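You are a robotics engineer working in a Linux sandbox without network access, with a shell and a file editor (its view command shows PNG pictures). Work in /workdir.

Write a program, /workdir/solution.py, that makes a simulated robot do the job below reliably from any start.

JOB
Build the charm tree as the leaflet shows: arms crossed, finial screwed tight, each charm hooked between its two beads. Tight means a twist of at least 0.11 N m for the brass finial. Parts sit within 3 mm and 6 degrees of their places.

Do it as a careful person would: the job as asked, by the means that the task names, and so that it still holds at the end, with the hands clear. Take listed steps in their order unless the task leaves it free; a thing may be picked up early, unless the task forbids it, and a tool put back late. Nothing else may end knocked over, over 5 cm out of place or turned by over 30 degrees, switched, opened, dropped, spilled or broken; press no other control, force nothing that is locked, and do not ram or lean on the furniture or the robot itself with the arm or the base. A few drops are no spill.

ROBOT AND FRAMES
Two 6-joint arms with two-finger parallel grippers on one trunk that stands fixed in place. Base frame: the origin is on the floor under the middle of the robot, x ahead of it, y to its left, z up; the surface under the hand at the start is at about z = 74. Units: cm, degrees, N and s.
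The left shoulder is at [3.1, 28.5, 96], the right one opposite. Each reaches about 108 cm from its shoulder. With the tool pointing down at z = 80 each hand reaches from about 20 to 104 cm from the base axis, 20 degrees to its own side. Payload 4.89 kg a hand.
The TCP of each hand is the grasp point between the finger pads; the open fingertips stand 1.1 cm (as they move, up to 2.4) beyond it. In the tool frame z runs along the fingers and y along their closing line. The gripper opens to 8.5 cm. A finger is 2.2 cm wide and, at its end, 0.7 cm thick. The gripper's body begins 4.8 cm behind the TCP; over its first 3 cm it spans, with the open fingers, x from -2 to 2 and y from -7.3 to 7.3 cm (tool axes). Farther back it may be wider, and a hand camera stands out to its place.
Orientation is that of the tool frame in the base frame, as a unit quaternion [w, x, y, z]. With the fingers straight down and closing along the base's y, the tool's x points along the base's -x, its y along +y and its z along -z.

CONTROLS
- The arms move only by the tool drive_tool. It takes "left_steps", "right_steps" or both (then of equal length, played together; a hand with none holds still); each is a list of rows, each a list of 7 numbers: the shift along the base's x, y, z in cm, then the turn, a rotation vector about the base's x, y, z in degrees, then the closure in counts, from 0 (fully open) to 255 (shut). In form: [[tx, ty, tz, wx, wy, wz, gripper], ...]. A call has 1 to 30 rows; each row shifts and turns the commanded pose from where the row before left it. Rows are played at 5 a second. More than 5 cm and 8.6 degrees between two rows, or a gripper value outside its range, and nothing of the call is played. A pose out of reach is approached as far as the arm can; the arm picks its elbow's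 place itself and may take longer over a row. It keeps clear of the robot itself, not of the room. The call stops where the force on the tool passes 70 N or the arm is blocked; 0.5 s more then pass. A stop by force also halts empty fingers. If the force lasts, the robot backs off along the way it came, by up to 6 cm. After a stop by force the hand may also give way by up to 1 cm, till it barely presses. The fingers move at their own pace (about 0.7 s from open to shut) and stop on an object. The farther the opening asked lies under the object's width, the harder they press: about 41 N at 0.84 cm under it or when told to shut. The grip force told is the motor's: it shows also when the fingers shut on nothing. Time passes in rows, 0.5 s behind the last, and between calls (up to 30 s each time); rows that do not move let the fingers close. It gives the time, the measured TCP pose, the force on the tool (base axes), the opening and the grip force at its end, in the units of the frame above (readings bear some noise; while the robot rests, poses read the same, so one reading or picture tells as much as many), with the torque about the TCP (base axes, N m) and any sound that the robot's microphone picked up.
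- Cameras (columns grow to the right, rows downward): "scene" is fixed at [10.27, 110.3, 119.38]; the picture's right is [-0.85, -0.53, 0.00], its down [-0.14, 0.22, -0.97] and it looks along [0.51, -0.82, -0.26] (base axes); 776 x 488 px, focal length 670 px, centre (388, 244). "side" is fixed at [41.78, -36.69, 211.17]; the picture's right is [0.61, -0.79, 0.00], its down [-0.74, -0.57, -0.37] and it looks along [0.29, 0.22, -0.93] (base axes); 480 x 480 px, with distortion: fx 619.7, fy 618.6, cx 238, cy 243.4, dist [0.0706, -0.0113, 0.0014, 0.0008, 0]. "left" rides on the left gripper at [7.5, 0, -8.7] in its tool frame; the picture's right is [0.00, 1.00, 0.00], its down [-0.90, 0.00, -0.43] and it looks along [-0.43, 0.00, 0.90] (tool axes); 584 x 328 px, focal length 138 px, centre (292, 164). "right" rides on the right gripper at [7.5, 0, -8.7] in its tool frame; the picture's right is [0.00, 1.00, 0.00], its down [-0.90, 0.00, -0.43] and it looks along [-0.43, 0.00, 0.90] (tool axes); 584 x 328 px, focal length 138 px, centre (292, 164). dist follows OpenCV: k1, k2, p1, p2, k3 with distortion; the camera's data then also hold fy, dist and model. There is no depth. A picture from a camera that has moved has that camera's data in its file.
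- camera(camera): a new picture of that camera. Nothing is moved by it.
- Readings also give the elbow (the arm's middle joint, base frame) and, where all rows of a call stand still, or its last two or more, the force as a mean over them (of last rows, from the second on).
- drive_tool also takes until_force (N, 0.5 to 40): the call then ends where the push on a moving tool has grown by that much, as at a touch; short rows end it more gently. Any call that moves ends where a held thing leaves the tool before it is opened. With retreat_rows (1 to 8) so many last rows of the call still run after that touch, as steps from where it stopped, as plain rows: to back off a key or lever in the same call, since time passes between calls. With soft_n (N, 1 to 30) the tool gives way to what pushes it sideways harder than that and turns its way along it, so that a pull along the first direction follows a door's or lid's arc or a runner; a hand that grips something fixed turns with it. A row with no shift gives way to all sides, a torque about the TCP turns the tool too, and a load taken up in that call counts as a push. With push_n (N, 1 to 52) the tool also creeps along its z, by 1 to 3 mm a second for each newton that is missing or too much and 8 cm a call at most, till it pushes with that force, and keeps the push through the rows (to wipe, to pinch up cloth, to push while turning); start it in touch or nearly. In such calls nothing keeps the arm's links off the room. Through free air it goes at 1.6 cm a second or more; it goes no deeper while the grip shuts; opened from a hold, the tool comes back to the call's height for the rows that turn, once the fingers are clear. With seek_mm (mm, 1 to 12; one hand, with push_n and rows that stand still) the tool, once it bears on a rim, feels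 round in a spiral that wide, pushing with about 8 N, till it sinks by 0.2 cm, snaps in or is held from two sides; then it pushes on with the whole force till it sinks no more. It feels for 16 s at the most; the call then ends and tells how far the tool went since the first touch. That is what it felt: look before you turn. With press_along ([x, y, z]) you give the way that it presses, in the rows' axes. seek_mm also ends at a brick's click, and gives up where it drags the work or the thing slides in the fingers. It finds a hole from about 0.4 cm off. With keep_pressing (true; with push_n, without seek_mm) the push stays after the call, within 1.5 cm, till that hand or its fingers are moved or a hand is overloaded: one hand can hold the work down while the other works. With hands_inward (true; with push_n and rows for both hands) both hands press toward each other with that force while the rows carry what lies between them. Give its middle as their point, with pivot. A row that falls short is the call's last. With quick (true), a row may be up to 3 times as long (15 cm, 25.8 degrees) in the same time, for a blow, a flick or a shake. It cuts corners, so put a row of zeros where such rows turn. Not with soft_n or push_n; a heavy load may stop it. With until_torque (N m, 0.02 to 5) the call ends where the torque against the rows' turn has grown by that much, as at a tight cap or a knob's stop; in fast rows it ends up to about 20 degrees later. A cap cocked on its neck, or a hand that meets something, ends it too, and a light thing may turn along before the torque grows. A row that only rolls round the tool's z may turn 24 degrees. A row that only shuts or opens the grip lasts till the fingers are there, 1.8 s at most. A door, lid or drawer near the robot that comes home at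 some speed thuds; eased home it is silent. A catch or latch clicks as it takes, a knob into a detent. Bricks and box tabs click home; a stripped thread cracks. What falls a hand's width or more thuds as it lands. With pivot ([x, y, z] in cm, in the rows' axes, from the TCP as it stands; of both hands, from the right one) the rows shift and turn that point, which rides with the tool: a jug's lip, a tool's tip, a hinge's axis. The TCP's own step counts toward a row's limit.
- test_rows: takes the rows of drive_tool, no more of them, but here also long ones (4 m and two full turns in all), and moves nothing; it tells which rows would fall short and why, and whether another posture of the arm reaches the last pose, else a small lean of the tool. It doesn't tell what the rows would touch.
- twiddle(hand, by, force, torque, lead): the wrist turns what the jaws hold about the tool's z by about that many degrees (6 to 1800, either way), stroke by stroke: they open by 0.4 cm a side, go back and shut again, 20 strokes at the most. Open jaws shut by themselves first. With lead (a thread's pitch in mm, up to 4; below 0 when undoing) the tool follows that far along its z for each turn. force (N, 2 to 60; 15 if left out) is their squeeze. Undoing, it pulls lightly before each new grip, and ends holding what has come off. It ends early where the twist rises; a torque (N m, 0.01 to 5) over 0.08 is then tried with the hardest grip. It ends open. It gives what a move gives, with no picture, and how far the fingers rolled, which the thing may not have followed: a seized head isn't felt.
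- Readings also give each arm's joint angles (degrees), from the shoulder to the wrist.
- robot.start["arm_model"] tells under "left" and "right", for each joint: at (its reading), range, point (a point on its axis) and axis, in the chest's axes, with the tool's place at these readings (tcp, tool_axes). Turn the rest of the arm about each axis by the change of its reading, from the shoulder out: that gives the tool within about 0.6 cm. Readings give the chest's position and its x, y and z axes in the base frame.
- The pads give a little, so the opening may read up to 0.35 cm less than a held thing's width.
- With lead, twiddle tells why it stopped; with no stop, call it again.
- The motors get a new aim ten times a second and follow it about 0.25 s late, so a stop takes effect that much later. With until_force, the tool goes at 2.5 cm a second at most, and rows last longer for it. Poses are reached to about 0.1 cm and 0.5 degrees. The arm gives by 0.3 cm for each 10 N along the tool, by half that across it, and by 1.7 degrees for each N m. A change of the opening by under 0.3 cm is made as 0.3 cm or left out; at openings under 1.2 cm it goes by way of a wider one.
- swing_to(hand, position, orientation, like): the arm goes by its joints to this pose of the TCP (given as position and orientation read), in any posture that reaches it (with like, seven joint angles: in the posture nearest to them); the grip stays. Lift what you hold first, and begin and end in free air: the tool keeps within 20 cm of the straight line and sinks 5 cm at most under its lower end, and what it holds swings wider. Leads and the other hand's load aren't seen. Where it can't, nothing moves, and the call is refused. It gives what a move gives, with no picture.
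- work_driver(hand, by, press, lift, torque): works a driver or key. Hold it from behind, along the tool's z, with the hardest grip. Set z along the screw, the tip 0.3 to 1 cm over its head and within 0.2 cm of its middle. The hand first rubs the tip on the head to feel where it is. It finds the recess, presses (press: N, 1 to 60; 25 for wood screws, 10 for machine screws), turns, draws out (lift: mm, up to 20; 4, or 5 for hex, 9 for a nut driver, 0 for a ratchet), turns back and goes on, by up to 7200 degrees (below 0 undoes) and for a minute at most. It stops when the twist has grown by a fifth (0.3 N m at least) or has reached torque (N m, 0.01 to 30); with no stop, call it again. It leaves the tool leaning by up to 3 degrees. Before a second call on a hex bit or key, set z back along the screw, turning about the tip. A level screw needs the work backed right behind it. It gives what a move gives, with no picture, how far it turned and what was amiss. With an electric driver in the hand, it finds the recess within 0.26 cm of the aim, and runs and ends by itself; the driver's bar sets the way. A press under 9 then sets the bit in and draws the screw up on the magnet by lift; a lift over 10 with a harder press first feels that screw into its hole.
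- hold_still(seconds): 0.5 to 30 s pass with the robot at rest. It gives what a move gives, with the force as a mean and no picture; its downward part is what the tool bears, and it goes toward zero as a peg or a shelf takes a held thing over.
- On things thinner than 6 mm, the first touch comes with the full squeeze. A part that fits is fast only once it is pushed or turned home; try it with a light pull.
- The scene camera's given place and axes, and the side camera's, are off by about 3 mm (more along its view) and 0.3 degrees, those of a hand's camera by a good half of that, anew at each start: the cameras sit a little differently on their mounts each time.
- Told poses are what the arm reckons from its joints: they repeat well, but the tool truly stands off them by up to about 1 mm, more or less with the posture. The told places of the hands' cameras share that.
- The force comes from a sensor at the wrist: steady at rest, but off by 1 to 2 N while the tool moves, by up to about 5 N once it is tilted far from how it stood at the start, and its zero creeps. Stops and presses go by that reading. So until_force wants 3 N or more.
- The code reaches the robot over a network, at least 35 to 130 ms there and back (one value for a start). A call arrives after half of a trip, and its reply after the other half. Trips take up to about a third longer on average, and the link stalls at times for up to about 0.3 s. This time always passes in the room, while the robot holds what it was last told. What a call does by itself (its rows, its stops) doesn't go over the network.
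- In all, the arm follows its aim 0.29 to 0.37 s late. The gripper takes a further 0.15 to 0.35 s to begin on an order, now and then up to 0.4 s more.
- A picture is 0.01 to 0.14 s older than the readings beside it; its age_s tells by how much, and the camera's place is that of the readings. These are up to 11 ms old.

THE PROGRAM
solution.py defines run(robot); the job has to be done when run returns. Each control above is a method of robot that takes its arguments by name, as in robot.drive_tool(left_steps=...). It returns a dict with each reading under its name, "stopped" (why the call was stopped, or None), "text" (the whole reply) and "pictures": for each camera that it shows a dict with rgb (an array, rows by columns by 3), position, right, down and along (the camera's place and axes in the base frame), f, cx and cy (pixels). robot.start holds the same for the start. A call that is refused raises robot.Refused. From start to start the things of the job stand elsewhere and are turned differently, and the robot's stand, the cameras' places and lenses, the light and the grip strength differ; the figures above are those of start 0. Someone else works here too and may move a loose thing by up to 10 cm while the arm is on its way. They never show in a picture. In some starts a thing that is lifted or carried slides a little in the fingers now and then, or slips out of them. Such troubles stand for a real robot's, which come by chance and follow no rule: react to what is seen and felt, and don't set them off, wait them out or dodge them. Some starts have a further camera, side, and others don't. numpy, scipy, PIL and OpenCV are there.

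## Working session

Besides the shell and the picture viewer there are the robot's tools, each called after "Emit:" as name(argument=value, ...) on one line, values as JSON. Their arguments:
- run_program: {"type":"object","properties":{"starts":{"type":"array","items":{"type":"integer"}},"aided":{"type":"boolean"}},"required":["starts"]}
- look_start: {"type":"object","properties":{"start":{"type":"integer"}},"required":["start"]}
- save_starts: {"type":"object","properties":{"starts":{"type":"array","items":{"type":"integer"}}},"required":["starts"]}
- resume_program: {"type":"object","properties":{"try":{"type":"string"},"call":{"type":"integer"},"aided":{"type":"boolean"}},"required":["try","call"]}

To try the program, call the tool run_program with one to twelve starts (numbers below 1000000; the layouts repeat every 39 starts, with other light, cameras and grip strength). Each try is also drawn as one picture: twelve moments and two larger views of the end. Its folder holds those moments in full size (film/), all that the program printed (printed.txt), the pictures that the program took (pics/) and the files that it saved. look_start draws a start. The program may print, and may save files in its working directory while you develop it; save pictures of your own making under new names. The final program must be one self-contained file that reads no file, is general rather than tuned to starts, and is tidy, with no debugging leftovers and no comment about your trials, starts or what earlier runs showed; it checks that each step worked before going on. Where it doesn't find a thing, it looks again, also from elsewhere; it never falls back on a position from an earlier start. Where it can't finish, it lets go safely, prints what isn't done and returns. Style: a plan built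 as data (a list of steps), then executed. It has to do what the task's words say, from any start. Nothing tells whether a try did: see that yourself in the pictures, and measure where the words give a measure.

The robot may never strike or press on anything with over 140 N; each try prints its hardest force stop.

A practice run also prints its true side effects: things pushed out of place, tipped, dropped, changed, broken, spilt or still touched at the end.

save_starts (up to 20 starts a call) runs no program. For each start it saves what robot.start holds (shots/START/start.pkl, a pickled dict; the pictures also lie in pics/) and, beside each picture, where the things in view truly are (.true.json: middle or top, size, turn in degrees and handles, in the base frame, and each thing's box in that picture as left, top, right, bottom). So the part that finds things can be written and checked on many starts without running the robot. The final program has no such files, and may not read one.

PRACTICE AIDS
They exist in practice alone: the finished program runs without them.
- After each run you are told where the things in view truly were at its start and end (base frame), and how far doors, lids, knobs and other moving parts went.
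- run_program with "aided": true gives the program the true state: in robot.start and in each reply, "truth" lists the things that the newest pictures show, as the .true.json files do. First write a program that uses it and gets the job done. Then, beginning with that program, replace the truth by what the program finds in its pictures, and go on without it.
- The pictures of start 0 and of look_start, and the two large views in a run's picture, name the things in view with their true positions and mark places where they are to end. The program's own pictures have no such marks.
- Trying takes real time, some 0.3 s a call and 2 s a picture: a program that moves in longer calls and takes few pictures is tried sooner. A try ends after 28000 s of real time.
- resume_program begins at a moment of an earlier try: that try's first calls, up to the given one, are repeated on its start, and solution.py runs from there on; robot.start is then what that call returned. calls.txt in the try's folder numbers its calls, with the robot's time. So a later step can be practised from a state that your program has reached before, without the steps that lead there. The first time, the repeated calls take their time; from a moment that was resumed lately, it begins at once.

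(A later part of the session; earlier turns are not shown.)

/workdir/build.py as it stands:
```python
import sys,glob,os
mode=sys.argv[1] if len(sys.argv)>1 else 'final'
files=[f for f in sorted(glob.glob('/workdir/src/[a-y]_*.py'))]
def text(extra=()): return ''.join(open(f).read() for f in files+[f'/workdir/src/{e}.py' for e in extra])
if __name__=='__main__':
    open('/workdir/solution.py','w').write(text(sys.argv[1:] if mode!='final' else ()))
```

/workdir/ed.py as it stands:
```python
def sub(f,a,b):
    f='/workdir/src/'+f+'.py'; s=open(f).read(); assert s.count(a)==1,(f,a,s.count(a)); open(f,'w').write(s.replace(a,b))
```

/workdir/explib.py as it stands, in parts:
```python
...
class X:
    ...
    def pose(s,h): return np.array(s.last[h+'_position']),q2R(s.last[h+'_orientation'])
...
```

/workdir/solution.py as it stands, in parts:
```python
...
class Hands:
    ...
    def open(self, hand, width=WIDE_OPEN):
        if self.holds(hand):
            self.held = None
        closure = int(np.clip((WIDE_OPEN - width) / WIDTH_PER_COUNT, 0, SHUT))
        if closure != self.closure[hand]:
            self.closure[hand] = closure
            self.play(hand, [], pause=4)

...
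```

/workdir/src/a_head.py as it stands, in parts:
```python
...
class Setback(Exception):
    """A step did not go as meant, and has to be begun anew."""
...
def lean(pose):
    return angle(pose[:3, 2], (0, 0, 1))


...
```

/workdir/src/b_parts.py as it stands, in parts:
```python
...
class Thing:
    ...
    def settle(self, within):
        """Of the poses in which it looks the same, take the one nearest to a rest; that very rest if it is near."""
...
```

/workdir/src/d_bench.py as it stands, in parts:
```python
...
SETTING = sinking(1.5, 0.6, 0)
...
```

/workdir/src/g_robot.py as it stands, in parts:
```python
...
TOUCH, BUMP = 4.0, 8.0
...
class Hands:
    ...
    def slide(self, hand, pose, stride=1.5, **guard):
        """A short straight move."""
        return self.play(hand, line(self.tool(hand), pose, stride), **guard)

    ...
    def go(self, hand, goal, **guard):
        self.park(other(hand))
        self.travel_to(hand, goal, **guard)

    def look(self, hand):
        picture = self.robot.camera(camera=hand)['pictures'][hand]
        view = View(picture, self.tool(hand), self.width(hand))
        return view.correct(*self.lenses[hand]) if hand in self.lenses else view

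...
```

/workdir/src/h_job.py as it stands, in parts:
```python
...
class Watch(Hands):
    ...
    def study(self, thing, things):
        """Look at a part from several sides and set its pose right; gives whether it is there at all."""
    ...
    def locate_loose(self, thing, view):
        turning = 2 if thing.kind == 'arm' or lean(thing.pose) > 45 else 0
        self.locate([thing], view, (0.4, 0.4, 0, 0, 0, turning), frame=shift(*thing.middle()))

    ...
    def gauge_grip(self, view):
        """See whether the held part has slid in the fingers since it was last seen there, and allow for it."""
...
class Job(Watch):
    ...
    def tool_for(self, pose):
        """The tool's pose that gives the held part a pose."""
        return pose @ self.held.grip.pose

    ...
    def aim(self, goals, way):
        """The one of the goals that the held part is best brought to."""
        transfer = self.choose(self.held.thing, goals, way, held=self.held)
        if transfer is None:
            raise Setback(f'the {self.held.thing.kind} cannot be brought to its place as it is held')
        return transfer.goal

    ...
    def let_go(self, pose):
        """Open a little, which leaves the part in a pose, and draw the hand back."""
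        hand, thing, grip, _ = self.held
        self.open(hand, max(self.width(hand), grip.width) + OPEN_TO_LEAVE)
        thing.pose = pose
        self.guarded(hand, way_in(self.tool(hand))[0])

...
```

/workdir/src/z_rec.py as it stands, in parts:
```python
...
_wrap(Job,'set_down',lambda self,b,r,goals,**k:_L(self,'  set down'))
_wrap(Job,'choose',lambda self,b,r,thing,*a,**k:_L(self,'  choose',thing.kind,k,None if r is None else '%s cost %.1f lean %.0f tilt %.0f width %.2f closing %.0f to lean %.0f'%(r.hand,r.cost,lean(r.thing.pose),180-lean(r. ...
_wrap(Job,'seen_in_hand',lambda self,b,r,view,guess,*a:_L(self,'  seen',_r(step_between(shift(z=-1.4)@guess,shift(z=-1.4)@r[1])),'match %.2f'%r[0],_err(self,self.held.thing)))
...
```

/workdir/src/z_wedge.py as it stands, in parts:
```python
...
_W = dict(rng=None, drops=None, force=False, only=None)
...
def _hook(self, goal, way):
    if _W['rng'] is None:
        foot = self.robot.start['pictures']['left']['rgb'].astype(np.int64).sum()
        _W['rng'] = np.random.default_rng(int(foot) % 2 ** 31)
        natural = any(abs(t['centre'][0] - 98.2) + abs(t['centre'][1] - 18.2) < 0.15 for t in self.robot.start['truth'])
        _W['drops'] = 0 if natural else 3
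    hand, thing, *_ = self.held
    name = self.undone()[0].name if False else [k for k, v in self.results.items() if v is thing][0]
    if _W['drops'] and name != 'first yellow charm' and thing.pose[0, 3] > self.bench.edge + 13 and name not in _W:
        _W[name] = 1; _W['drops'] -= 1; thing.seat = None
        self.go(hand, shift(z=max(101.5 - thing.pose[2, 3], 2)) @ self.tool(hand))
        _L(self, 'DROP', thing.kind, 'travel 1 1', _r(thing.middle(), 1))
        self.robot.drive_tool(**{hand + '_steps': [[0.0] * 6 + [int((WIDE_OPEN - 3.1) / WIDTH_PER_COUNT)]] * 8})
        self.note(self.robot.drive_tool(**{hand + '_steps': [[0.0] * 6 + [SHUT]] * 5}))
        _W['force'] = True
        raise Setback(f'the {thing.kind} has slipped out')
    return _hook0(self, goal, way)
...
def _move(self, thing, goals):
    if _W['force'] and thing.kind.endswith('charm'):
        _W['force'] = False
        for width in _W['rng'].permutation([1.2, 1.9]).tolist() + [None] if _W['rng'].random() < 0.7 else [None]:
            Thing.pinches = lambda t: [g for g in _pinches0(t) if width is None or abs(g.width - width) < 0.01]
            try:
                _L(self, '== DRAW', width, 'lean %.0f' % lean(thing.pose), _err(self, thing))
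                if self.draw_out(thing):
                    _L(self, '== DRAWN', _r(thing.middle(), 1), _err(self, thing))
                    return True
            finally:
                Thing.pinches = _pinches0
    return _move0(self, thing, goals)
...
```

```bash
cd /workdir && cat > e36.py <<'EOF'
from ed import sub
sub('h_job', '''    def set_down(self, goals, **guard):
        """Bring the held part to one of some goals on the bare table, and see that it rests there."""
        hand, thing, *_ = self.held
        goal = self.aim(goals, SETTING)
        self.go(hand, self.tool_for(SETTING[0] @ goal), **guard)
        self.gauge_grip(self.look(hand))
        self.slide(hand,''', '''    def lay(self, goal):
        """Lower the held part, by touch, onto a goal on the bare table, and let it go."""
        hand, thing, *_ = self.held
        self.slide(hand,''')
sub('h_job', '''        self.let_go(thing.pose)
        if lean(thing.pose) < 45:
            thing.settle(np.inf)
            self.locate_loose(thing, self.look(hand))
        elif not self.study(thing, self.bench.things):
            raise Setback(f'the {thing.kind} is not where it was laid')
''', '''        self.let_go(thing.pose)

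    def set_down(self, goals):
        """Bring the held part to one of some goals on the bare table, and see that it rests there."""
        hand, thing, *_ = self.held
        goal = self.aim(goals, SETTING)
        self.go(hand, self.tool_for(SETTING[0] @ goal))
        self.gauge_grip(self.look(hand))
        self.lay(goal)
        if lean(thing.pose) < 45:
            thing.settle(np.inf)
            self.locate_loose(thing, self.look(hand))
        else:
            self.locate_afresh(thing)
''')
sub('h_job', '''                self.set_down(goals, until_force=BUMP)
                return True
''', '''                goal = self.aim(goals, SETTING)
                self.go(hand, self.tool_for(SETTING[0] @ goal), until_force=BUMP)
                self.lay(goal)
                self.locate_afresh(thing)
                return True
''')
sub('h_job', '''    def locate_tree(self, part, view, focus):
''', '''    def locate_afresh(self, thing):
        """See how a part lies that may have turned in the fingers, or rolled as it was let go."""
        if not self.study(thing, self.bench.things):
            raise Setback(f'the {thing.kind} is not where it was laid')

    def locate_tree(self, part, view, focus):
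''')
EOF
PYTHONPATH=. python3 e36.py && cat src/y_plan.py && cat src/g_robot.py
```

```text
# ---------------------------------------------------------------------------------------------------
# The plan, in the leaflet's order. A step has an action, the kind of part, the step whose part carries
# it, its seat in the tree's frame, the way to that seat, and the places (up, aside) from the start of
# that way at which the hand stops to look.
# ---------------------------------------------------------------------------------------------------

Step = namedtuple('Step', 'name action kind on seat way looks', defaults=(None,) * 5)

LOWER, UPPER = shift(z=16.1), shift(z=21.5) @ turn(z=90)
HOOKING = [shift(-4, 0, 2.4), shift(-0.7, 0, 2.4), shift(-0.25, 0, 1.95), shift(0, 0, 1.4), shift(0, 0, 0.1)]
BESIDE, ABOVE = [(0, 3.5)], [(3, 0), (0, 0)]


def hanging(name, colour, arm, along):
    """The step that hangs a charm so far along an arm."""
    hub, facing = {'lower arm': (LOWER, 90), 'upper arm': (UPPER, -90)}[arm]
    return Step(name, Job.hang, colour + ' charm', arm, hub @ shift(along, 0, 0.33) @ turn(z=facing), HOOKING, [(0, 0)])


PLAN = [
    Step('foot', Job.stand_foot, 'foot', None, np.eye(4), SETTING),
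    Step('mast', Job.put_on, 'mast', 'foot', shift(z=1.7), sinking(3.2, 1.9, 0), ABOVE),
    Step('lower arm', Job.put_on, 'arm', 'mast', LOWER, sinking(9.0, 6.65, 1.0), BESIDE),
    Step('spacer', Job.put_on, 'spacer', 'mast', shift(z=17.5), sinking(7.6, 5.25, 0), BESIDE),
    Step('upper arm', Job.put_on, 'arm', 'mast', UPPER, sinking(3.6, 1.25, 0), BESIDE),
    Step('finial', Job.put_on, 'finial', 'mast', shift(z=23.5), sinking(1.6, 0.5, 0), BESIDE),
    Step('finial tight', Job.screw_down, on='finial', seat=shift(z=22.9)),
    hanging('first yellow charm', 'yellow', 'lower arm', -GAPS[0]),
    hanging('second yellow charm', 'yellow', 'lower arm', GAPS[0]),
    hanging('first red charm', 'red', 'lower arm', -GAPS[1]),
    hanging('second red charm', 'red', 'lower arm', GAPS[1]),
    hanging('first green charm', 'green', 'upper arm', GAPS[0]),
    hanging('second green charm', 'green', 'upper arm', -GAPS[0]),
    hanging('first blue charm', 'blue', 'upper arm', GAPS[1]),
    hanging('second blue charm', 'blue', 'upper arm', -GAPS[1]),
    Step('inspection', Job.inspect, on='foot'),
]


def run(robot):
    job = Job(robot, PLAN)
    job.carry_out()
    undone = [step.name for step in job.undone()]
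    print('Not done: ' + ', '.join(undone) if undone else 'The charm tree is built.')


# ---------------------------------------------------------------------------------------------------
# Moving and looking
# ---------------------------------------------------------------------------------------------------

WIDTH_PER_COUNT, SHUT = 0.0335, 255
TOUCH, BUMP = 4.0, 8.0
PARKED = {'left': shift(52, 44, 113) @ DOWN, 'right': shift(52, -44, 113) @ DOWN}
LOOKOUTS = [('right', 71, -24, 110, 0), ('right', 91, -16, 108, 15), ('left', 71, 32, 110, 0),
            ('left', 93, 34, 108, 20), ('left', 91, 12, 108, 20), ('left', 72, 6, 110, 0)]
FURTHER_LOOKOUTS = [('left', 82, 20, 108, 5), ('left', 84, 52, 108, 5), ('left', 63, 18, 108, -10),
                    ('right', 78, -6, 109, 5), ('right', 84, -42, 108, 5), ('right', 63, -12, 108, -10)]


class Hands:
    """The robot's two hands and their cameras, with the bench that they must keep clear of."""

    def __init__(self, robot):
        self.robot, self.readings = robot, dict(robot.start)
        self.closure = dict.fromkeys(HANDS, 0)
        self.bench, self.held, self.lenses = Bench(), None, {}

    def tool(self, hand):
        w, x, y, z = self.readings[hand + '_orientation']
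        pose = shift(*self.readings[hand + '_position'])
        pose[:3, :3] = Rotation.from_quat([x, y, z, w]).as_matrix()
        return pose

    def width(self, hand):
        return self.readings[hand + '_grip_width']

    def holds(self, hand):
        return self.held is not None and self.held.hand == hand

    def note(self, reply):
        """Keep a reply's readings; gives why the call was stopped, if it was."""
        self.readings.update(reply)
        if self.held:
            self.held.thing.pose = self.tool(self.held.hand) @ inv(self.held.grip.pose)
        return reply['stopped']

    def play(self, hand, poses, pause=1, **guard):
        """Drive a hand from where it truly stands through poses; gives why it stopped early, if it did."""
        poses = [self.tool(hand), *poses]
        steps = [step_between(a, b) for a, b in zip(poses, poses[1:])] + [np.zeros(6)] * pause
        rows = [[*map(float, step), self.closure[hand]] for step in steps]
        for first in range(0, len(rows), 30):
            stopped = self.note(self.robot.drive_tool(**{hand + '_steps': rows[first:first + 30]}, **guard))
            if stopped and self.held and 'left the tool' in stopped:
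                raise Setback(f'the {self.held.thing.kind} has slipped out')
            if stopped:
                return stopped
        return None

    def slide(self, hand, pose, stride=1.5, **guard):
        """A short straight move."""
        return self.play(hand, line(self.tool(hand), pose, stride), **guard)

    def open(self, hand, width=WIDE_OPEN):
        if self.holds(hand):
            self.held = None
        closure = int(np.clip((WIDE_OPEN - width) / WIDTH_PER_COUNT, 0, SHUT))
        if closure != self.closure[hand]:
            self.closure[hand] = closure
            self.play(hand, [], pause=4)

    def shut(self, hand):
        self.closure[hand] = SHUT
        self.play(hand, [], pause=5)

    def guarded(self, hand, pose):
        """A short straight move in which nothing should be met."""
        if self.slide(hand, pose, 0.5, until_force=BUMP):
            raise Setback(f'the {hand} hand met something')

    def way(self, hand, start, goal, beside, hold=None):
        """A clear way for a hand, empty or with a hold, while the other hand stands at beside."""
        obstacles = np.vstack([self.bench.balls([hold.thing] if hold else []), ARMS[other(hand)].balls(beside)])
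        if hold:
            load = hold.thing.balls(inv(hold.grip.pose))
            return ARMS[hand].route(start, goal, hold.grip.width, obstacles, self.bench.edge, load)
        return ARMS[hand].route(start, goal, self.width(hand), obstacles, self.bench.edge)

    def travel_to(self, hand, goal, **guard):
        """Bring a hand to a pose by a clear way, with a halt at each corner so that none is cut."""
        legs = self.way(hand, self.tool(hand), goal, self.tool(other(hand)), self.held if self.holds(hand) else None)
        if legs is None:
            raise Setback(f'the {hand} hand has no clear way')
        poses = [self.tool(hand)]
        for leg in legs:
            for pose, following in zip(leg, leg[1:]):
                step = step_between(poses[-1], following)
                if norm(step[:3]) > 3.6 or norm(step[3:]) > 8.0:
                    poses += line(poses[-1], pose, 4.5, 8.4)
            if gap(poses[-1], leg[-1]) > 0.01 or leg is legs[-1]:
                poses += line(poses[-1], leg[-1], 4.5, 8.4) + [leg[-1]]
        stopped = self.play(hand, poses[1:], pause=0, **guard)
        if stopped or gap(self.tool(hand), goal) > 1.0:
            raise Setback(f'the {hand} hand did not arrive ({stopped or "out of reach"})')

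    def park(self, hand):
        if gap(self.tool(hand), PARKED[hand]) > 2:
            self.travel_to(hand, PARKED[hand])

    def go(self, hand, goal, **guard):
        self.park(other(hand))
        self.travel_to(hand, goal, **guard)

    def look(self, hand):
        picture = self.robot.camera(camera=hand)['pictures'][hand]
        view = View(picture, self.tool(hand), self.width(hand))
        return view.correct(*self.lenses[hand]) if hand in self.lenses else view

    def look_around(self, lookouts):
        """Views from (hand, x, y, z, tilt) with open fingers; the first ones also calibrate the cameras."""
        views = {hand: [] for hand in HANDS}
        for hand, x, y, z, tilt in lookouts:
            self.go(hand, shift(x, y, z) @ turn(y=-tilt) @ DOWN)
            self.open(hand)
            views[hand].append(self.look(hand))
        for hand in set(HANDS) - set(self.lenses):
            white = table_white(views[hand])
            offset = mount_offset([view.correct(white, np.zeros(3)) for view in views[hand]])
            self.lenses[hand] = white, offset
            for view in views[hand]:
                view.correct(1, offset)
        return views['left'] + views['right']
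```

```bash
cd /workdir && python3 - <<'EOF'
s=open('src/z_wedge.py').read()
s=s.replace("_W['drops'] = 0 if natural else 3","_W['drops'] = 1")
s=s.replace("name != 'first yellow charm' and thing.pose[0, 3] > self.bench.edge + 13 and name not in _W","name == 'second yellow charm' and name not in _W")
s=s.replace("""[1.2, 1.9]).tolist() + [None] if _W['rng'].random() < 0.7 else [None]:""","""[1.2, 1.9, 1.9]).tolist() + [None] if _W['rng'].random() < 0.8 else [None]:""")
s+="""
PLAN = [s for s in PLAN if s.name in ('foot', 'mast', 'lower arm', 'first yellow charm', 'second yellow charm')]
TRIES = 3
"""
open('src/z_wedge.py','w').write(s)
s=open('src/z_rec.py').read()
s=s.replace("thing.kind,k,None if r is None","thing.kind,list(k),None if r is None")
open('src/z_rec.py','w').write(s)
EOF
python3 build.py z_rec z_wedge && python3 -c "
import runpy,os
os.chdir('/tmp'); g=runpy.run_path('/workdir/solution.py'); print([s.name for s in g['PLAN']], g['TRIES'])"
```

```text
['foot', 'mast', 'lower arm', 'first yellow charm', 'second yellow charm'] 3
```

Emit:
run_program(starts=[422,401,415,429,436,443,450,457,464,471], aided=true)

```text
start 422: the program ran to its end; ended at 633 s after 262 calls; force stops 0; side effects: none; picture: runs/036_start422/film.png
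truly, at the start (base frame, cm): round black foot middle [90.5, 10.1, 75.8], turned -174.0 degrees; red mast middle [82.6, 24.4, 85.8], turned -97.0 degrees; beaded arm middle [67.4, 28.2, 74.7], turned -96.0 degrees; beaded arm middle [73.8, 25.6, 74.7], turned -89.0 degrees; red spacer middle [93.7, 31.5, 76.0], turned -16.0 degrees; yellow pouch charm middle [82.7, -14.9, 79.9], turned -123.0 degrees; yellow pouch charm middle [72.4, -17.8, 79.9], turned -123.0 degrees; red ball charm middle [70.9, -7.2, 79.9], turned -123.0 degrees; red ball charm middle [88.5, -18.7, 79.9], turned -123.0 degrees; green pouch charm middle [78.3, -21.6, 79.9], turned -123.0 degrees; green pouch charm middle [76.8, -11.1, 79.9], turned -123.0 degrees; blue ball charm middle [66.6, -13.9, 79.9], turned -123.0 degrees; blue ball charm middle [84.2, -25.4, 79.9], turned -123.0 degrees; brass finial middle [86.4, 37.0, 75.7], turned -178.0 degrees; mast block middle [82.6, 24.4, 75.3], turned -97.0 degrees; charm block middle [77.6, -16.3, 75.5], turned -123.0 degrees
truly, at the end (base frame, cm): round black foot middle [76.9, 3.0, 75.8], turned 180.0 degrees; red mast middle [76.8, 3.0, 86.8], turned -90.0 degrees; beaded arm middle [67.4, 28.2, 74.7], turned -96.0 degrees; beaded arm middle [76.8, 3.0, 90.8], turned 180.0 degrees; red spacer middle [93.7, 31.5, 76.0], turned -16.0 degrees; yellow pouch charm middle [82.5, 2.8, 85.9], turned 90.0 degrees; yellow pouch charm middle [71.2, 3.1, 85.9], turned 92.0 degrees; red ball charm middle [70.9, -7.2, 79.9], turned -123.0 degrees; red ball charm middle [88.5, -18.7, 79.9], turned -123.0 degrees; green pouch charm middle [78.3, -21.6, 79.9], turned -123.0 degrees; green pouch charm middle [76.8, -11.1, 79.9], turned -123.0 degrees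; blue ball charm middle [66.6, -13.9, 79.9], turned -123.0 degrees; blue ball charm middle [84.2, -25.4, 79.9], turned -123.0 degrees; brass finial middle [86.4, 37.0, 75.7], turned -178.0 degrees
second yellow charm: the yellow charm has slipped out
second yellow charm: the yellow charm has slipped out
The charm tree is built.

start 401: the program ran to its end; ended at 501 s after 211 calls; force stops 0; side effects: none; picture: runs/036_start401/film.png
truly, at the start (base frame, cm): round black foot middle [77.8, -3.7, 75.8], turned -5.0 degrees; red mast middle [97.3, 14.3, 85.8], turned -107.0 degrees; beaded arm middle [67.5, 28.0, 74.7], turned -98.0 degrees; beaded arm middle [73.9, 27.3, 74.7], turned -89.0 degrees; red spacer middle [79.3, 32.7, 76.0], turned -8.0 degrees; yellow pouch charm middle [81.2, -25.6, 79.9], turned -99.0 degrees; yellow pouch charm middle [73.0, -32.4, 79.9], turned -99.0 degrees; red ball charm middle [67.4, -23.4, 79.9], turned -99.0 degrees; red ball charm middle [88.1, -26.7, 79.9], turned -99.0 degrees; green pouch charm middle [80.0, -33.5, 79.9], turned -99.0 degrees; green pouch charm middle [74.3, -24.5, 79.9], turned -99.0 degrees; blue ball charm middle [66.1, -31.3, 79.9], turned -99.0 degrees; blue ball charm middle [86.9, -34.6, 79.9], turned -99.0 degrees; brass finial middle [96.4, 31.9, 75.7], turned -103.0 degrees; charm block middle [77.1, -29.0, 75.5], turned -99.0 degrees; mast block middle [97.3, 14.3, 75.3], turned -107.0 degrees
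truly, at the end (base frame, cm): round black foot middle [75.4, 0.0, 75.8], turned 0.0 degrees; red mast middle [75.4, 0.0, 86.8], turned -90.0 degrees; beaded arm middle [67.5, 28.0, 74.7], turned -98.0 degrees; beaded arm middle [75.4, 0.0, 90.8], turned -90.0 degrees; red spacer middle [79.3, 32.7, 76.0], turned -8.0 degrees; yellow pouch charm middle [75.5, 5.4, 85.9], turned 1.0 degrees; yellow pouch charm middle [75.3, -5.6, 85.9], turned 2.0 degrees; red ball charm middle [67.4, -23.4, 79.9], turned -99.0 degrees; red ball charm middle [88.1, -26.7, 79.9], turned -99.0 degrees; green pouch charm middle [80.0, -33.5, 79.9], turned -99.0 degrees; green pouch charm middle [74.3, -24.5, 79.9], turned -99.0 degrees; blue ball charm middle [66.1, -31.3, 79.9], turned -99.0 degrees; blue ball charm middle [86.9, -34.6, 79.9], turned -99.0 degrees; brass finial middle [96.4, 31.9, 75.7], turned -103.0 degrees
second yellow charm: the yellow charm has slipped out
The charm tree is built.

start 415: the program ran to its end; ended at 506 s after 209 calls; force stops 0; side effects: none; picture: runs/036_start415/film.png
truly, at the start (base frame, cm): round black foot middle [77.1, 3.7, 75.8], turned -77.0 degrees; red mast middle [103.7, 23.4, 85.8], turned -62.0 degrees; beaded arm middle [65.6, 35.1, 74.7], turned -102.0 degrees; beaded arm middle [77.2, 26.6, 74.7], turned -113.0 degrees; red spacer middle [89.5, 10.8, 76.0], turned -125.0 degrees; yellow pouch charm middle [81.9, -15.2, 79.9], turned -81.0 degrees; yellow pouch charm middle [76.2, -24.2, 79.9], turned -81.0 degrees; red ball charm middle [68.1, -17.3, 79.9], turned -81.0 degrees; red ball charm middle [88.8, -14.1, 79.9], turned -81.0 degrees; green pouch charm middle [83.1, -23.1, 79.9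], turned -81.0 degrees; green pouch charm middle [75.0, -16.3, 79.9], turned -81.0 degrees; blue ball charm middle [69.3, -25.2, 79.9], turned -81.0 degrees; blue ball charm middle [90.0, -22.1, 79.9], turned -81.0 degrees; brass finial middle [87.8, 40.7, 75.7], turned -88.0 degrees; charm block middle [79.1, -19.7, 75.5], turned -81.0 degrees
truly, at the end (base frame, cm): round black foot middle [75.4, 0.0, 75.8], turned -90.0 degrees; red mast middle [75.5, 0.0, 86.8], turned -90.0 degrees; beaded arm middle [65.6, 35.1, 74.7], turned -102.0 degrees; beaded arm middle [75.5, 0.0, 90.8], turned -90.0 degrees; red spacer middle [89.5, 10.8, 76.0], turned -125.0 degrees; yellow pouch charm middle [75.6, 5.5, 85.9], turned 0.0 degrees; yellow pouch charm middle [75.4, -5.7, 85.9], turned 3.0 degrees; red ball charm middle [68.1, -17.3, 79.9], turned -81.0 degrees; red ball charm middle [88.8, -14.1, 79.9], turned -81.0 degrees; green pouch charm middle [83.1, -23.1, 79.9], turned -81.0 degrees; green pouch charm middle [75.0, -16.3, 79.9], turned -81.0 degrees; blue ball charm middle [69.3, -25.2, 79.9], turned -81.0 degrees; blue ball charm middle [90.0, -22.1, 79.9], turned -81.0 degrees; brass finial middle [87.8, 40.7, 75.7], turned -88.0 degrees
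second yellow charm: the yellow charm has slipped out
The charm tree is built.

start 429: the program ran to its end; ended at 409 s after 175 calls; force stops 0; side effects: none; picture: runs/036_start429/film.png
truly, at the start (base frame, cm): round black foot middle [82.2, -1.1, 75.8], turned -90.0 degrees; red mast middle [87.4, 13.2, 85.8], turned -62.0 degrees; beaded arm middle [69.3, 27.1, 74.7], turned -95.0 degrees; beaded arm middle [84.3, 32.4, 74.7], turned -104.0 degrees; red spacer middle [78.8, 12.2, 76.0], turned 34.0 degrees; yellow pouch charm middle [78.1, -14.2, 79.9], turned -83.0 degrees; yellow pouch charm middle [72.1, -23.0, 79.9], turned -83.0 degrees; red ball charm middle [64.2, -15.8, 79.9], turned -83.0 degrees; red ball charm middle [85.1, -13.3, 79.9], turned -83.0 degrees; green pouch charm middle [79.1, -22.1, 79.9], turned -83.0 degrees; green pouch charm middle [71.2, -15.0, 79.9], turned -83.0 degrees; blue ball charm middle [65.2, -23.8, 79.9], turned -83.0 degrees; blue ball charm middle [86.0, -21.3, 79.9], turned -83.0 degrees; brass finial middle [103.8, 29.1, 75.7], turned -91.0 degrees; charm block middle [75.1, -18.6, 75.5], turned -83.0 degrees; mast block middle [87.4, 13.2, 75.3], turned -62.0 degrees
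truly, at the end (base frame, cm): round black foot middle [71.0, 0.0, 75.8], turned -90.0 degrees; red mast middle [71.1, 0.0, 86.8], turned -90.0 degrees; beaded arm middle [69.3, 27.1, 74.7], turned -95.0 degrees; beaded arm middle [71.1, 0.0, 90.8], turned -90.0 degrees; red spacer middle [78.8, 12.2, 76.0], turned 34.0 degrees; yellow pouch charm middle [71.3, 5.6, 85.9], turned 0.0 degrees; yellow pouch charm middle [70.9, -5.6, 85.9], turned 0.0 degrees; red ball charm middle [64.2, -15.8, 79.9], turned -83.0 degrees; red ball charm middle [85.1, -13.3, 79.9], turned -83.0 degrees; green pouch charm middle [79.1, -22.1, 79.9], turned -83.0 degrees; green pouch charm middle [71.2, -15.0, 79.9], turned -83.0 degrees; blue ball charm middle [65.2, -23.8, 79.9], turned -83.0 degrees; blue ball charm middle [86.0, -21.3, 79.9], turned -83.0 degrees; brass finial middle [103.8, 29.1, 75.7], turned -91.0 degrees
second yellow charm: the yellow charm has slipped out
The charm tree is built.

start 436: the program ran to its end; ended at 595 s after 244 calls; force stops 0; side effects: none; picture: runs/036_start436/film.png
truly, at the start (base frame, cm): round black foot middle [85.8, 9.9, 75.8], turned 108.0 degrees; red mast middle [88.0, 27.1, 85.8], turned -97.0 degrees; beaded arm middle [66.2, 35.1, 74.7], turned -104.0 degrees; beaded arm middle [76.4, 41.2, 74.7], turned -92.0 degrees; red spacer middle [82.3, 50.2, 76.0], turned -139.0 degrees; yellow pouch charm middle [84.7, -10.9, 79.9], turned -100.0 degrees; yellow pouch charm middle [76.4, -17.6, 79.9], turned -100.0 degrees; red ball charm middle [70.9, -8.5, 79.9], turned -100.0 degrees; red ball charm middle [91.6, -12.1, 79.9], turned -100.0 degrees; green pouch charm middle [83.3, -18.8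, 79.9], turned -100.0 degrees; green pouch charm middle [77.8, -9.7, 79.9], turned -100.0 degrees; blue ball charm middle [69.5, -16.3, 79.9], turned -100.0 degrees; blue ball charm middle [90.2, -20.0, 79.9], turned -100.0 degrees; brass finial middle [82.3, 38.6, 75.7], turned -83.0 degrees; mast block middle [88.0, 27.1, 75.3], turned -97.0 degrees; charm block middle [80.5, -14.2, 75.5], turned -100.0 degrees
truly, at the end (base frame, cm): round black foot middle [75.5, 6.0, 75.8], turned 90.0 degrees; red mast middle [75.5, 6.0, 86.8], turned -90.0 degrees; beaded arm middle [75.5, 6.0, 90.8], turned -90.0 degrees; beaded arm middle [76.4, 41.2, 74.7], turned -92.0 degrees; red spacer middle [82.3, 50.2, 76.0], turned -139.0 degrees; yellow pouch charm middle [75.6, 11.3, 85.9], turned 1.0 degrees; yellow pouch charm middle [75.4, 0.5, 85.9], turned 3.0 degrees; red ball charm middle [70.9, -8.5, 79.9], turned -100.0 degrees; red ball charm middle [91.6, -12.2, 79.9], turned -100.0 degrees; green pouch charm middle [83.3, -18.8, 79.9], turned -100.0 degrees; green pouch charm middle [77.8, -9.7, 79.9], turned -100.0 degrees; blue ball charm middle [69.5, -16.3, 79.9], turned -100.0 degrees; blue ball charm middle [90.2, -20.0, 79.9], turned -100.0 degrees; brass finial middle [82.3, 38.6, 75.7], turned -83.0 degrees
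foot: the foot has slipped out
second yellow charm: the yellow charm has slipped out
The charm tree is built.

start 443: the program ran to its end; ended at 607 s after 253 calls; force stops 0; side effects: none; picture: runs/036_start443/film.png
truly, at the start (base frame, cm): round black foot middle [76.1, 9.1, 75.8], turned 91.0 degrees; red mast middle [92.9, 36.9, 85.8], turned -103.0 degrees; beaded arm middle [72.2, 41.4, 74.7], turned -106.0 degrees; beaded arm middle [83.6, 42.3, 74.7], turned -80.0 degrees; red spacer middle [99.4, 16.9, 76.0], turned 16.0 degrees; yellow pouch charm middle [83.0, -8.9, 79.9], turned -93.0 degrees; yellow pouch charm middle [75.6, -16.5, 79.9], turned -93.0 degrees; red ball charm middle [69.0, -8.2, 79.9], turned -93.0 degrees; red ball charm middle [90.0, -9.2, 79.9], turned -93.0 degrees; green pouch charm middle [82.6, -16.9, 79.9], turned -93.0 degrees; green pouch charm middle [76.0, -8.5, 79.9], turned -93.0 degrees; blue ball charm middle [68.6, -16.2, 79.9], turned -93.0 degrees; blue ball charm middle [89.6, -17.2, 79.9], turned -93.0 degrees; brass finial middle [104.5, 38.3, 75.7], turned -113.0 degrees; charm block middle [79.3, -12.7, 75.5], turned -93.0 degrees; mast block middle [92.9, 36.9, 75.3], turned -103.0 degrees
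truly, at the end (base frame, cm): round black foot middle [76.0, 6.1, 75.8], turned 90.0 degrees; red mast middle [76.0, 6.1, 86.8], turned -91.0 degrees; beaded arm middle [72.2, 41.4, 74.7], turned -106.0 degrees; beaded arm middle [76.1, 6.1, 90.8], turned -90.0 degrees; red spacer middle [99.4, 16.9, 76.0], turned 16.0 degrees; yellow pouch charm middle [76.2, 11.5, 85.9], turned 1.0 degrees; yellow pouch charm middle [76.0, 0.3, 85.9], turned 5.0 degrees; red ball charm middle [68.9, -9.4, 79.9], turned -90.0 degrees; red ball charm middle [89.9, -9.5, 79.9], turned -90.0 degrees; green pouch charm middle [82.8, -17.5, 79.9], turned -90.0 degrees; green pouch charm middle [75.9, -9.4, 79.9], turned -90.0 degrees; blue ball charm middle [68.8, -17.4, 79.9], turned -91.0 degrees; blue ball charm middle [89.8, -17.5, 79.9], turned -90.0 degrees; brass finial middle [104.5, 38.3, 75.7], turned -113.0 degrees
first yellow charm: the yellow charm is not where it should be
second yellow charm: the yellow charm has slipped out
The charm tree is built.

start 450: the program ran to its end; ended at 531 s after 210 calls; force stops 0; side effects: none; picture: runs/036_start450/film.png
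truly, at the start (base frame, cm): round black foot middle [81.1, 9.9, 75.8], turned -101.0 degrees; red mast middle [93.9, 29.8, 85.8], turned -100.0 degrees; beaded arm middle [71.4, 36.4, 74.7], turned -81.0 degrees; beaded arm middle [83.9, 37.2, 74.7], turned -82.0 degrees; red spacer middle [101.4, 15.8, 76.0], turned 63.0 degrees; yellow pouch charm middle [84.0, -8.3, 79.9], turned -75.0 degrees; yellow pouch charm middle [79.3, -17.8, 79.9], turned -75.0 degrees; red ball charm middle [70.5, -11.9, 79.9], turned -75.0 degrees; red ball charm middle [90.7, -6.4, 79.9], turned -75.0 degrees; green pouch charm middle [86.1, -16.0, 79.9], turned -75.0 degrees; green pouch charm middle [77.2, -10.1, 79.9], turned -75.0 degrees; blue ball charm middle [72.6, -19.7, 79.9], turned -75.0 degrees; blue ball charm middle [92.8, -14.1, 79.9], turned -75.0 degrees; brass finial middle [108.1, 30.8, 75.7], turned 113.0 degrees; mast block middle [93.9, 29.8, 75.3], turned -100.0 degrees; charm block middle [81.7, -13.0, 75.5], turned -75.0 degrees
truly, at the end (base frame, cm): round black foot middle [74.5, 4.5, 75.8], turned -90.0 degrees; red mast middle [74.5, 4.5, 86.8], turned -90.0 degrees; beaded arm middle [71.4, 36.4, 74.7], turned -81.0 degrees; beaded arm middle [74.5, 4.5, 90.8], turned -90.0 degrees; red spacer middle [101.4, 15.8, 76.0], turned 63.0 degrees; yellow pouch charm middle [74.6, 10.0, 85.9], turned 1.0 degrees; yellow pouch charm middle [74.5, -1.2, 85.9], turned -3.0 degrees; red ball charm middle [70.5, -11.9, 79.9], turned -75.0 degrees; red ball charm middle [90.7, -6.4, 79.9], turned -75.0 degrees; green pouch charm middle [86.1, -16.0, 79.9], turned -75.0 degrees; green pouch charm middle [77.2, -10.1, 79.9], turned -75.0 degrees; blue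 ball charm middle [72.6, -19.7, 79.9], turned -75.0 degrees; blue ball charm middle [92.8, -14.1, 79.9], turned -75.0 degrees; brass finial middle [108.1, 30.8, 75.7], turned 113.0 degrees
second yellow charm: the yellow charm has slipped out
The charm tree is built.

start 457: the program ran to its end; ended at 450 s after 213 calls; force stops 0; side effects: none; picture: runs/036_start457/film.png
truly, at the start (base frame, cm): round black foot middle [86.0, 2.5, 75.8], turned 16.0 degrees; red mast middle [90.4, 31.6, 85.8], turned -107.0 degrees; beaded arm middle [73.1, 35.7, 74.7], turned -88.0 degrees; beaded arm middle [79.6, 29.0, 74.7], turned -89.0 degrees; red spacer middle [71.4, 6.4, 76.0], turned 133.0 degrees; yellow pouch charm middle [85.9, -15.9, 79.9], turned -106.0 degrees; yellow pouch charm middle [77.0, -21.6, 79.9], turned -106.0 degrees; red ball charm middle [72.5, -12.0, 79.9], turned -106.0 degrees; red ball charm middle [92.6, -17.8, 79.9], turned -106.0 degrees; green pouch charm middle [83.7, -23.6, 79.9], turned -106.0 degrees; green pouch charm middle [79.2, -13.9, 79.9], turned -106.0 degrees; blue ball charm middle [70.2, -19.7, 79.9], turned -106.0 degrees; blue ball charm middle [90.4, -25.5, 79.9], turned -106.0 degrees; brass finial middle [98.3, 33.6, 75.7], turned -85.0 degrees; mast block middle [90.4, 31.6, 75.3], turned -107.0 degrees; charm block middle [81.4, -18.8, 75.5], turned -106.0 degrees
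truly, at the end (base frame, cm): round black foot middle [78.8, -1.5, 75.8], turned 0.0 degrees; red mast middle [78.9, -1.5, 86.8], turned -90.0 degrees; beaded arm middle [73.1, 35.7, 74.7], turned -88.0 degrees; beaded arm middle [78.9, -1.5, 90.8], turned -85.0 degrees; red spacer middle [71.4, 6.4, 76.0], turned 133.0 degrees; yellow pouch charm middle [78.5, 4.1, 85.9], turned 5.0 degrees; yellow pouch charm middle [79.4, -7.0, 85.9], turned 5.0 degrees; red ball charm middle [72.0, -12.6, 79.9], turned -105.0 degrees; red ball charm middle [92.6, -17.8, 79.9], turned -106.0 degrees; green pouch charm middle [83.7, -23.6, 79.9], turned -106.0 degrees; green pouch charm middle [79.2, -13.9, 79.9], turned -106.0 degrees; blue ball charm middle [70.2, -19.7, 79.9], turned -106.0 degrees; blue ball charm middle [90.4, -25.5, 79.9], turned -106.0 degrees; brass finial middle [98.3, 33.6, 75.7], turned -85.0 degrees
second yellow charm: the yellow charm has slipped out
second yellow charm: the yellow charm does not go on
The charm tree is built.

start 464: the program ran to its end; ended at 345 s after 156 calls; force stops 0; side effects: none; picture: runs/036_start464/film.png
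truly, at the start (base frame, cm): round black foot middle [80.8, 5.5, 75.8], turned -83.0 degrees; red mast middle [95.5, 21.0, 85.8], turned -56.0 degrees; beaded arm middle [66.3, 20.0, 74.7], turned -91.0 degrees; beaded arm middle [72.1, 30.9, 74.7], turned -94.0 degrees; red spacer middle [83.7, 29.4, 76.0], turned 93.0 degrees; yellow pouch charm middle [80.4, -13.8, 79.9], turned -61.0 degrees; yellow pouch charm middle [78.1, -24.2, 79.9], turned -61.0 degrees; red ball charm middle [68.1, -20.6, 79.9], turned -61.0 degrees; red ball charm middle [86.5, -10.4, 79.9], turned -61.0 degrees; green pouch charm middle [84.3, -20.8, 79.9], turned -61.0 degrees; green pouch charm middle [74.2, -17.2, 79.9], turned -61.0 degrees; blue ball charm middle [72.0, -27.6, 79.9], turned -61.0 degrees; blue ball charm middle [90.4, -17.4, 79.9], turned -61.0 degrees; brass finial middle [82.8, 24.3, 75.7], turned 116.0 degrees; charm block middle [79.2, -19.0, 75.5], turned -61.0 degrees
truly, at the end (base frame, cm): round black foot middle [75.5, 0.0, 75.8], turned -45.0 degrees; red mast middle [75.5, 0.0, 86.8], turned -45.0 degrees; beaded arm middle [75.5, 0.0, 90.8], turned -45.0 degrees; beaded arm middle [72.1, 30.9, 74.7], turned -94.0 degrees; red spacer middle [83.7, 29.4, 76.0], turned 93.0 degrees; yellow pouch charm middle [79.4, -3.9, 85.9], turned 42.0 degrees; yellow pouch charm middle [71.6, 4.1, 85.9], turned 45.0 degrees; red ball charm middle [68.1, -20.6, 79.9], turned -61.0 degrees; red ball charm middle [86.5, -10.4, 79.9], turned -61.0 degrees; green pouch charm middle [84.3, -20.8, 79.9], turned -61.0 degrees; green pouch charm middle [74.2, -17.2, 79.9], turned -61.0 degrees; blue ball charm middle [72.0, -27.6, 79.9], turned -61.0 degrees; blue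 ball charm middle [90.4, -17.4, 79.9], turned -61.0 degrees; brass finial middle [82.8, 24.3, 75.7], turned 116.0 degrees
second yellow charm: the yellow charm has slipped out
The charm tree is built.

start 471: the program ran to its end; ended at 554 s after 226 calls; force stops 0; side effects: none; picture: runs/036_start471/film.png
truly, at the start (base frame, cm): round black foot middle [81.6, -0.8, 75.8], turned -124.0 degrees; red mast middle [104.3, 12.6, 85.8], turned -81.0 degrees; beaded arm middle [82.3, 29.6, 74.7], turned -83.0 degrees; beaded arm middle [72.7, 31.1, 74.7], turned -92.0 degrees; red spacer middle [102.1, 22.6, 76.0], turned 174.0 degrees; yellow pouch charm middle [83.7, -17.4, 79.9], turned -94.0 degrees; yellow pouch charm middle [76.2, -24.9, 79.9], turned -94.0 degrees; red ball charm middle [69.7, -16.5, 79.9], turned -94.0 degrees; red ball charm middle [90.7, -17.9, 79.9], turned -94.0 degrees; green pouch charm middle [83.2, -25.4, 79.9], turned -94.0 degrees; green pouch charm middle [76.7, -16.9, 79.9], turned -94.0 degrees; blue ball charm middle [69.2, -24.5, 79.9], turned -94.0 degrees; blue ball charm middle [90.2, -25.9, 79.9], turned -94.0 degrees; brass finial middle [93.5, 28.6, 75.7], turned -95.0 degrees; charm block middle [80.0, -21.2, 75.5], turned -94.0 degrees
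truly, at the end (base frame, cm): round black foot middle [75.5, 0.0, 75.8], turned -90.0 degrees; red mast middle [75.5, 0.0, 86.8], turned -90.0 degrees; beaded arm middle [75.5, 0.0, 90.8], turned -90.0 degrees; beaded arm middle [72.7, 31.1, 74.7], turned -92.0 degrees; red spacer middle [102.1, 22.6, 76.0], turned 174.0 degrees; yellow pouch charm middle [75.6, 5.4, 85.9], turned 0.0 degrees; yellow pouch charm middle [75.4, -5.5, 85.9], turned -2.0 degrees; red ball charm middle [69.7, -16.5, 79.9], turned -94.0 degrees; red ball charm middle [90.7, -17.9, 79.9], turned -94.0 degrees; green pouch charm middle [83.2, -25.4, 79.9], turned -94.0 degrees; green pouch charm middle [76.7, -16.9, 79.9], turned -94.0 degrees; blue ball charm middle [69.2, -24.5, 79.9], turned -94.0 degrees; blue ball charm middle [90.2, -25.9, 79.9], turned -94.0 degrees; brass finial middle [93.5, 28.6, 75.7], turned -95.0 degrees
foot: the foot is not where it should be
second yellow charm: the yellow charm has slipped out
The charm tree is built.
```

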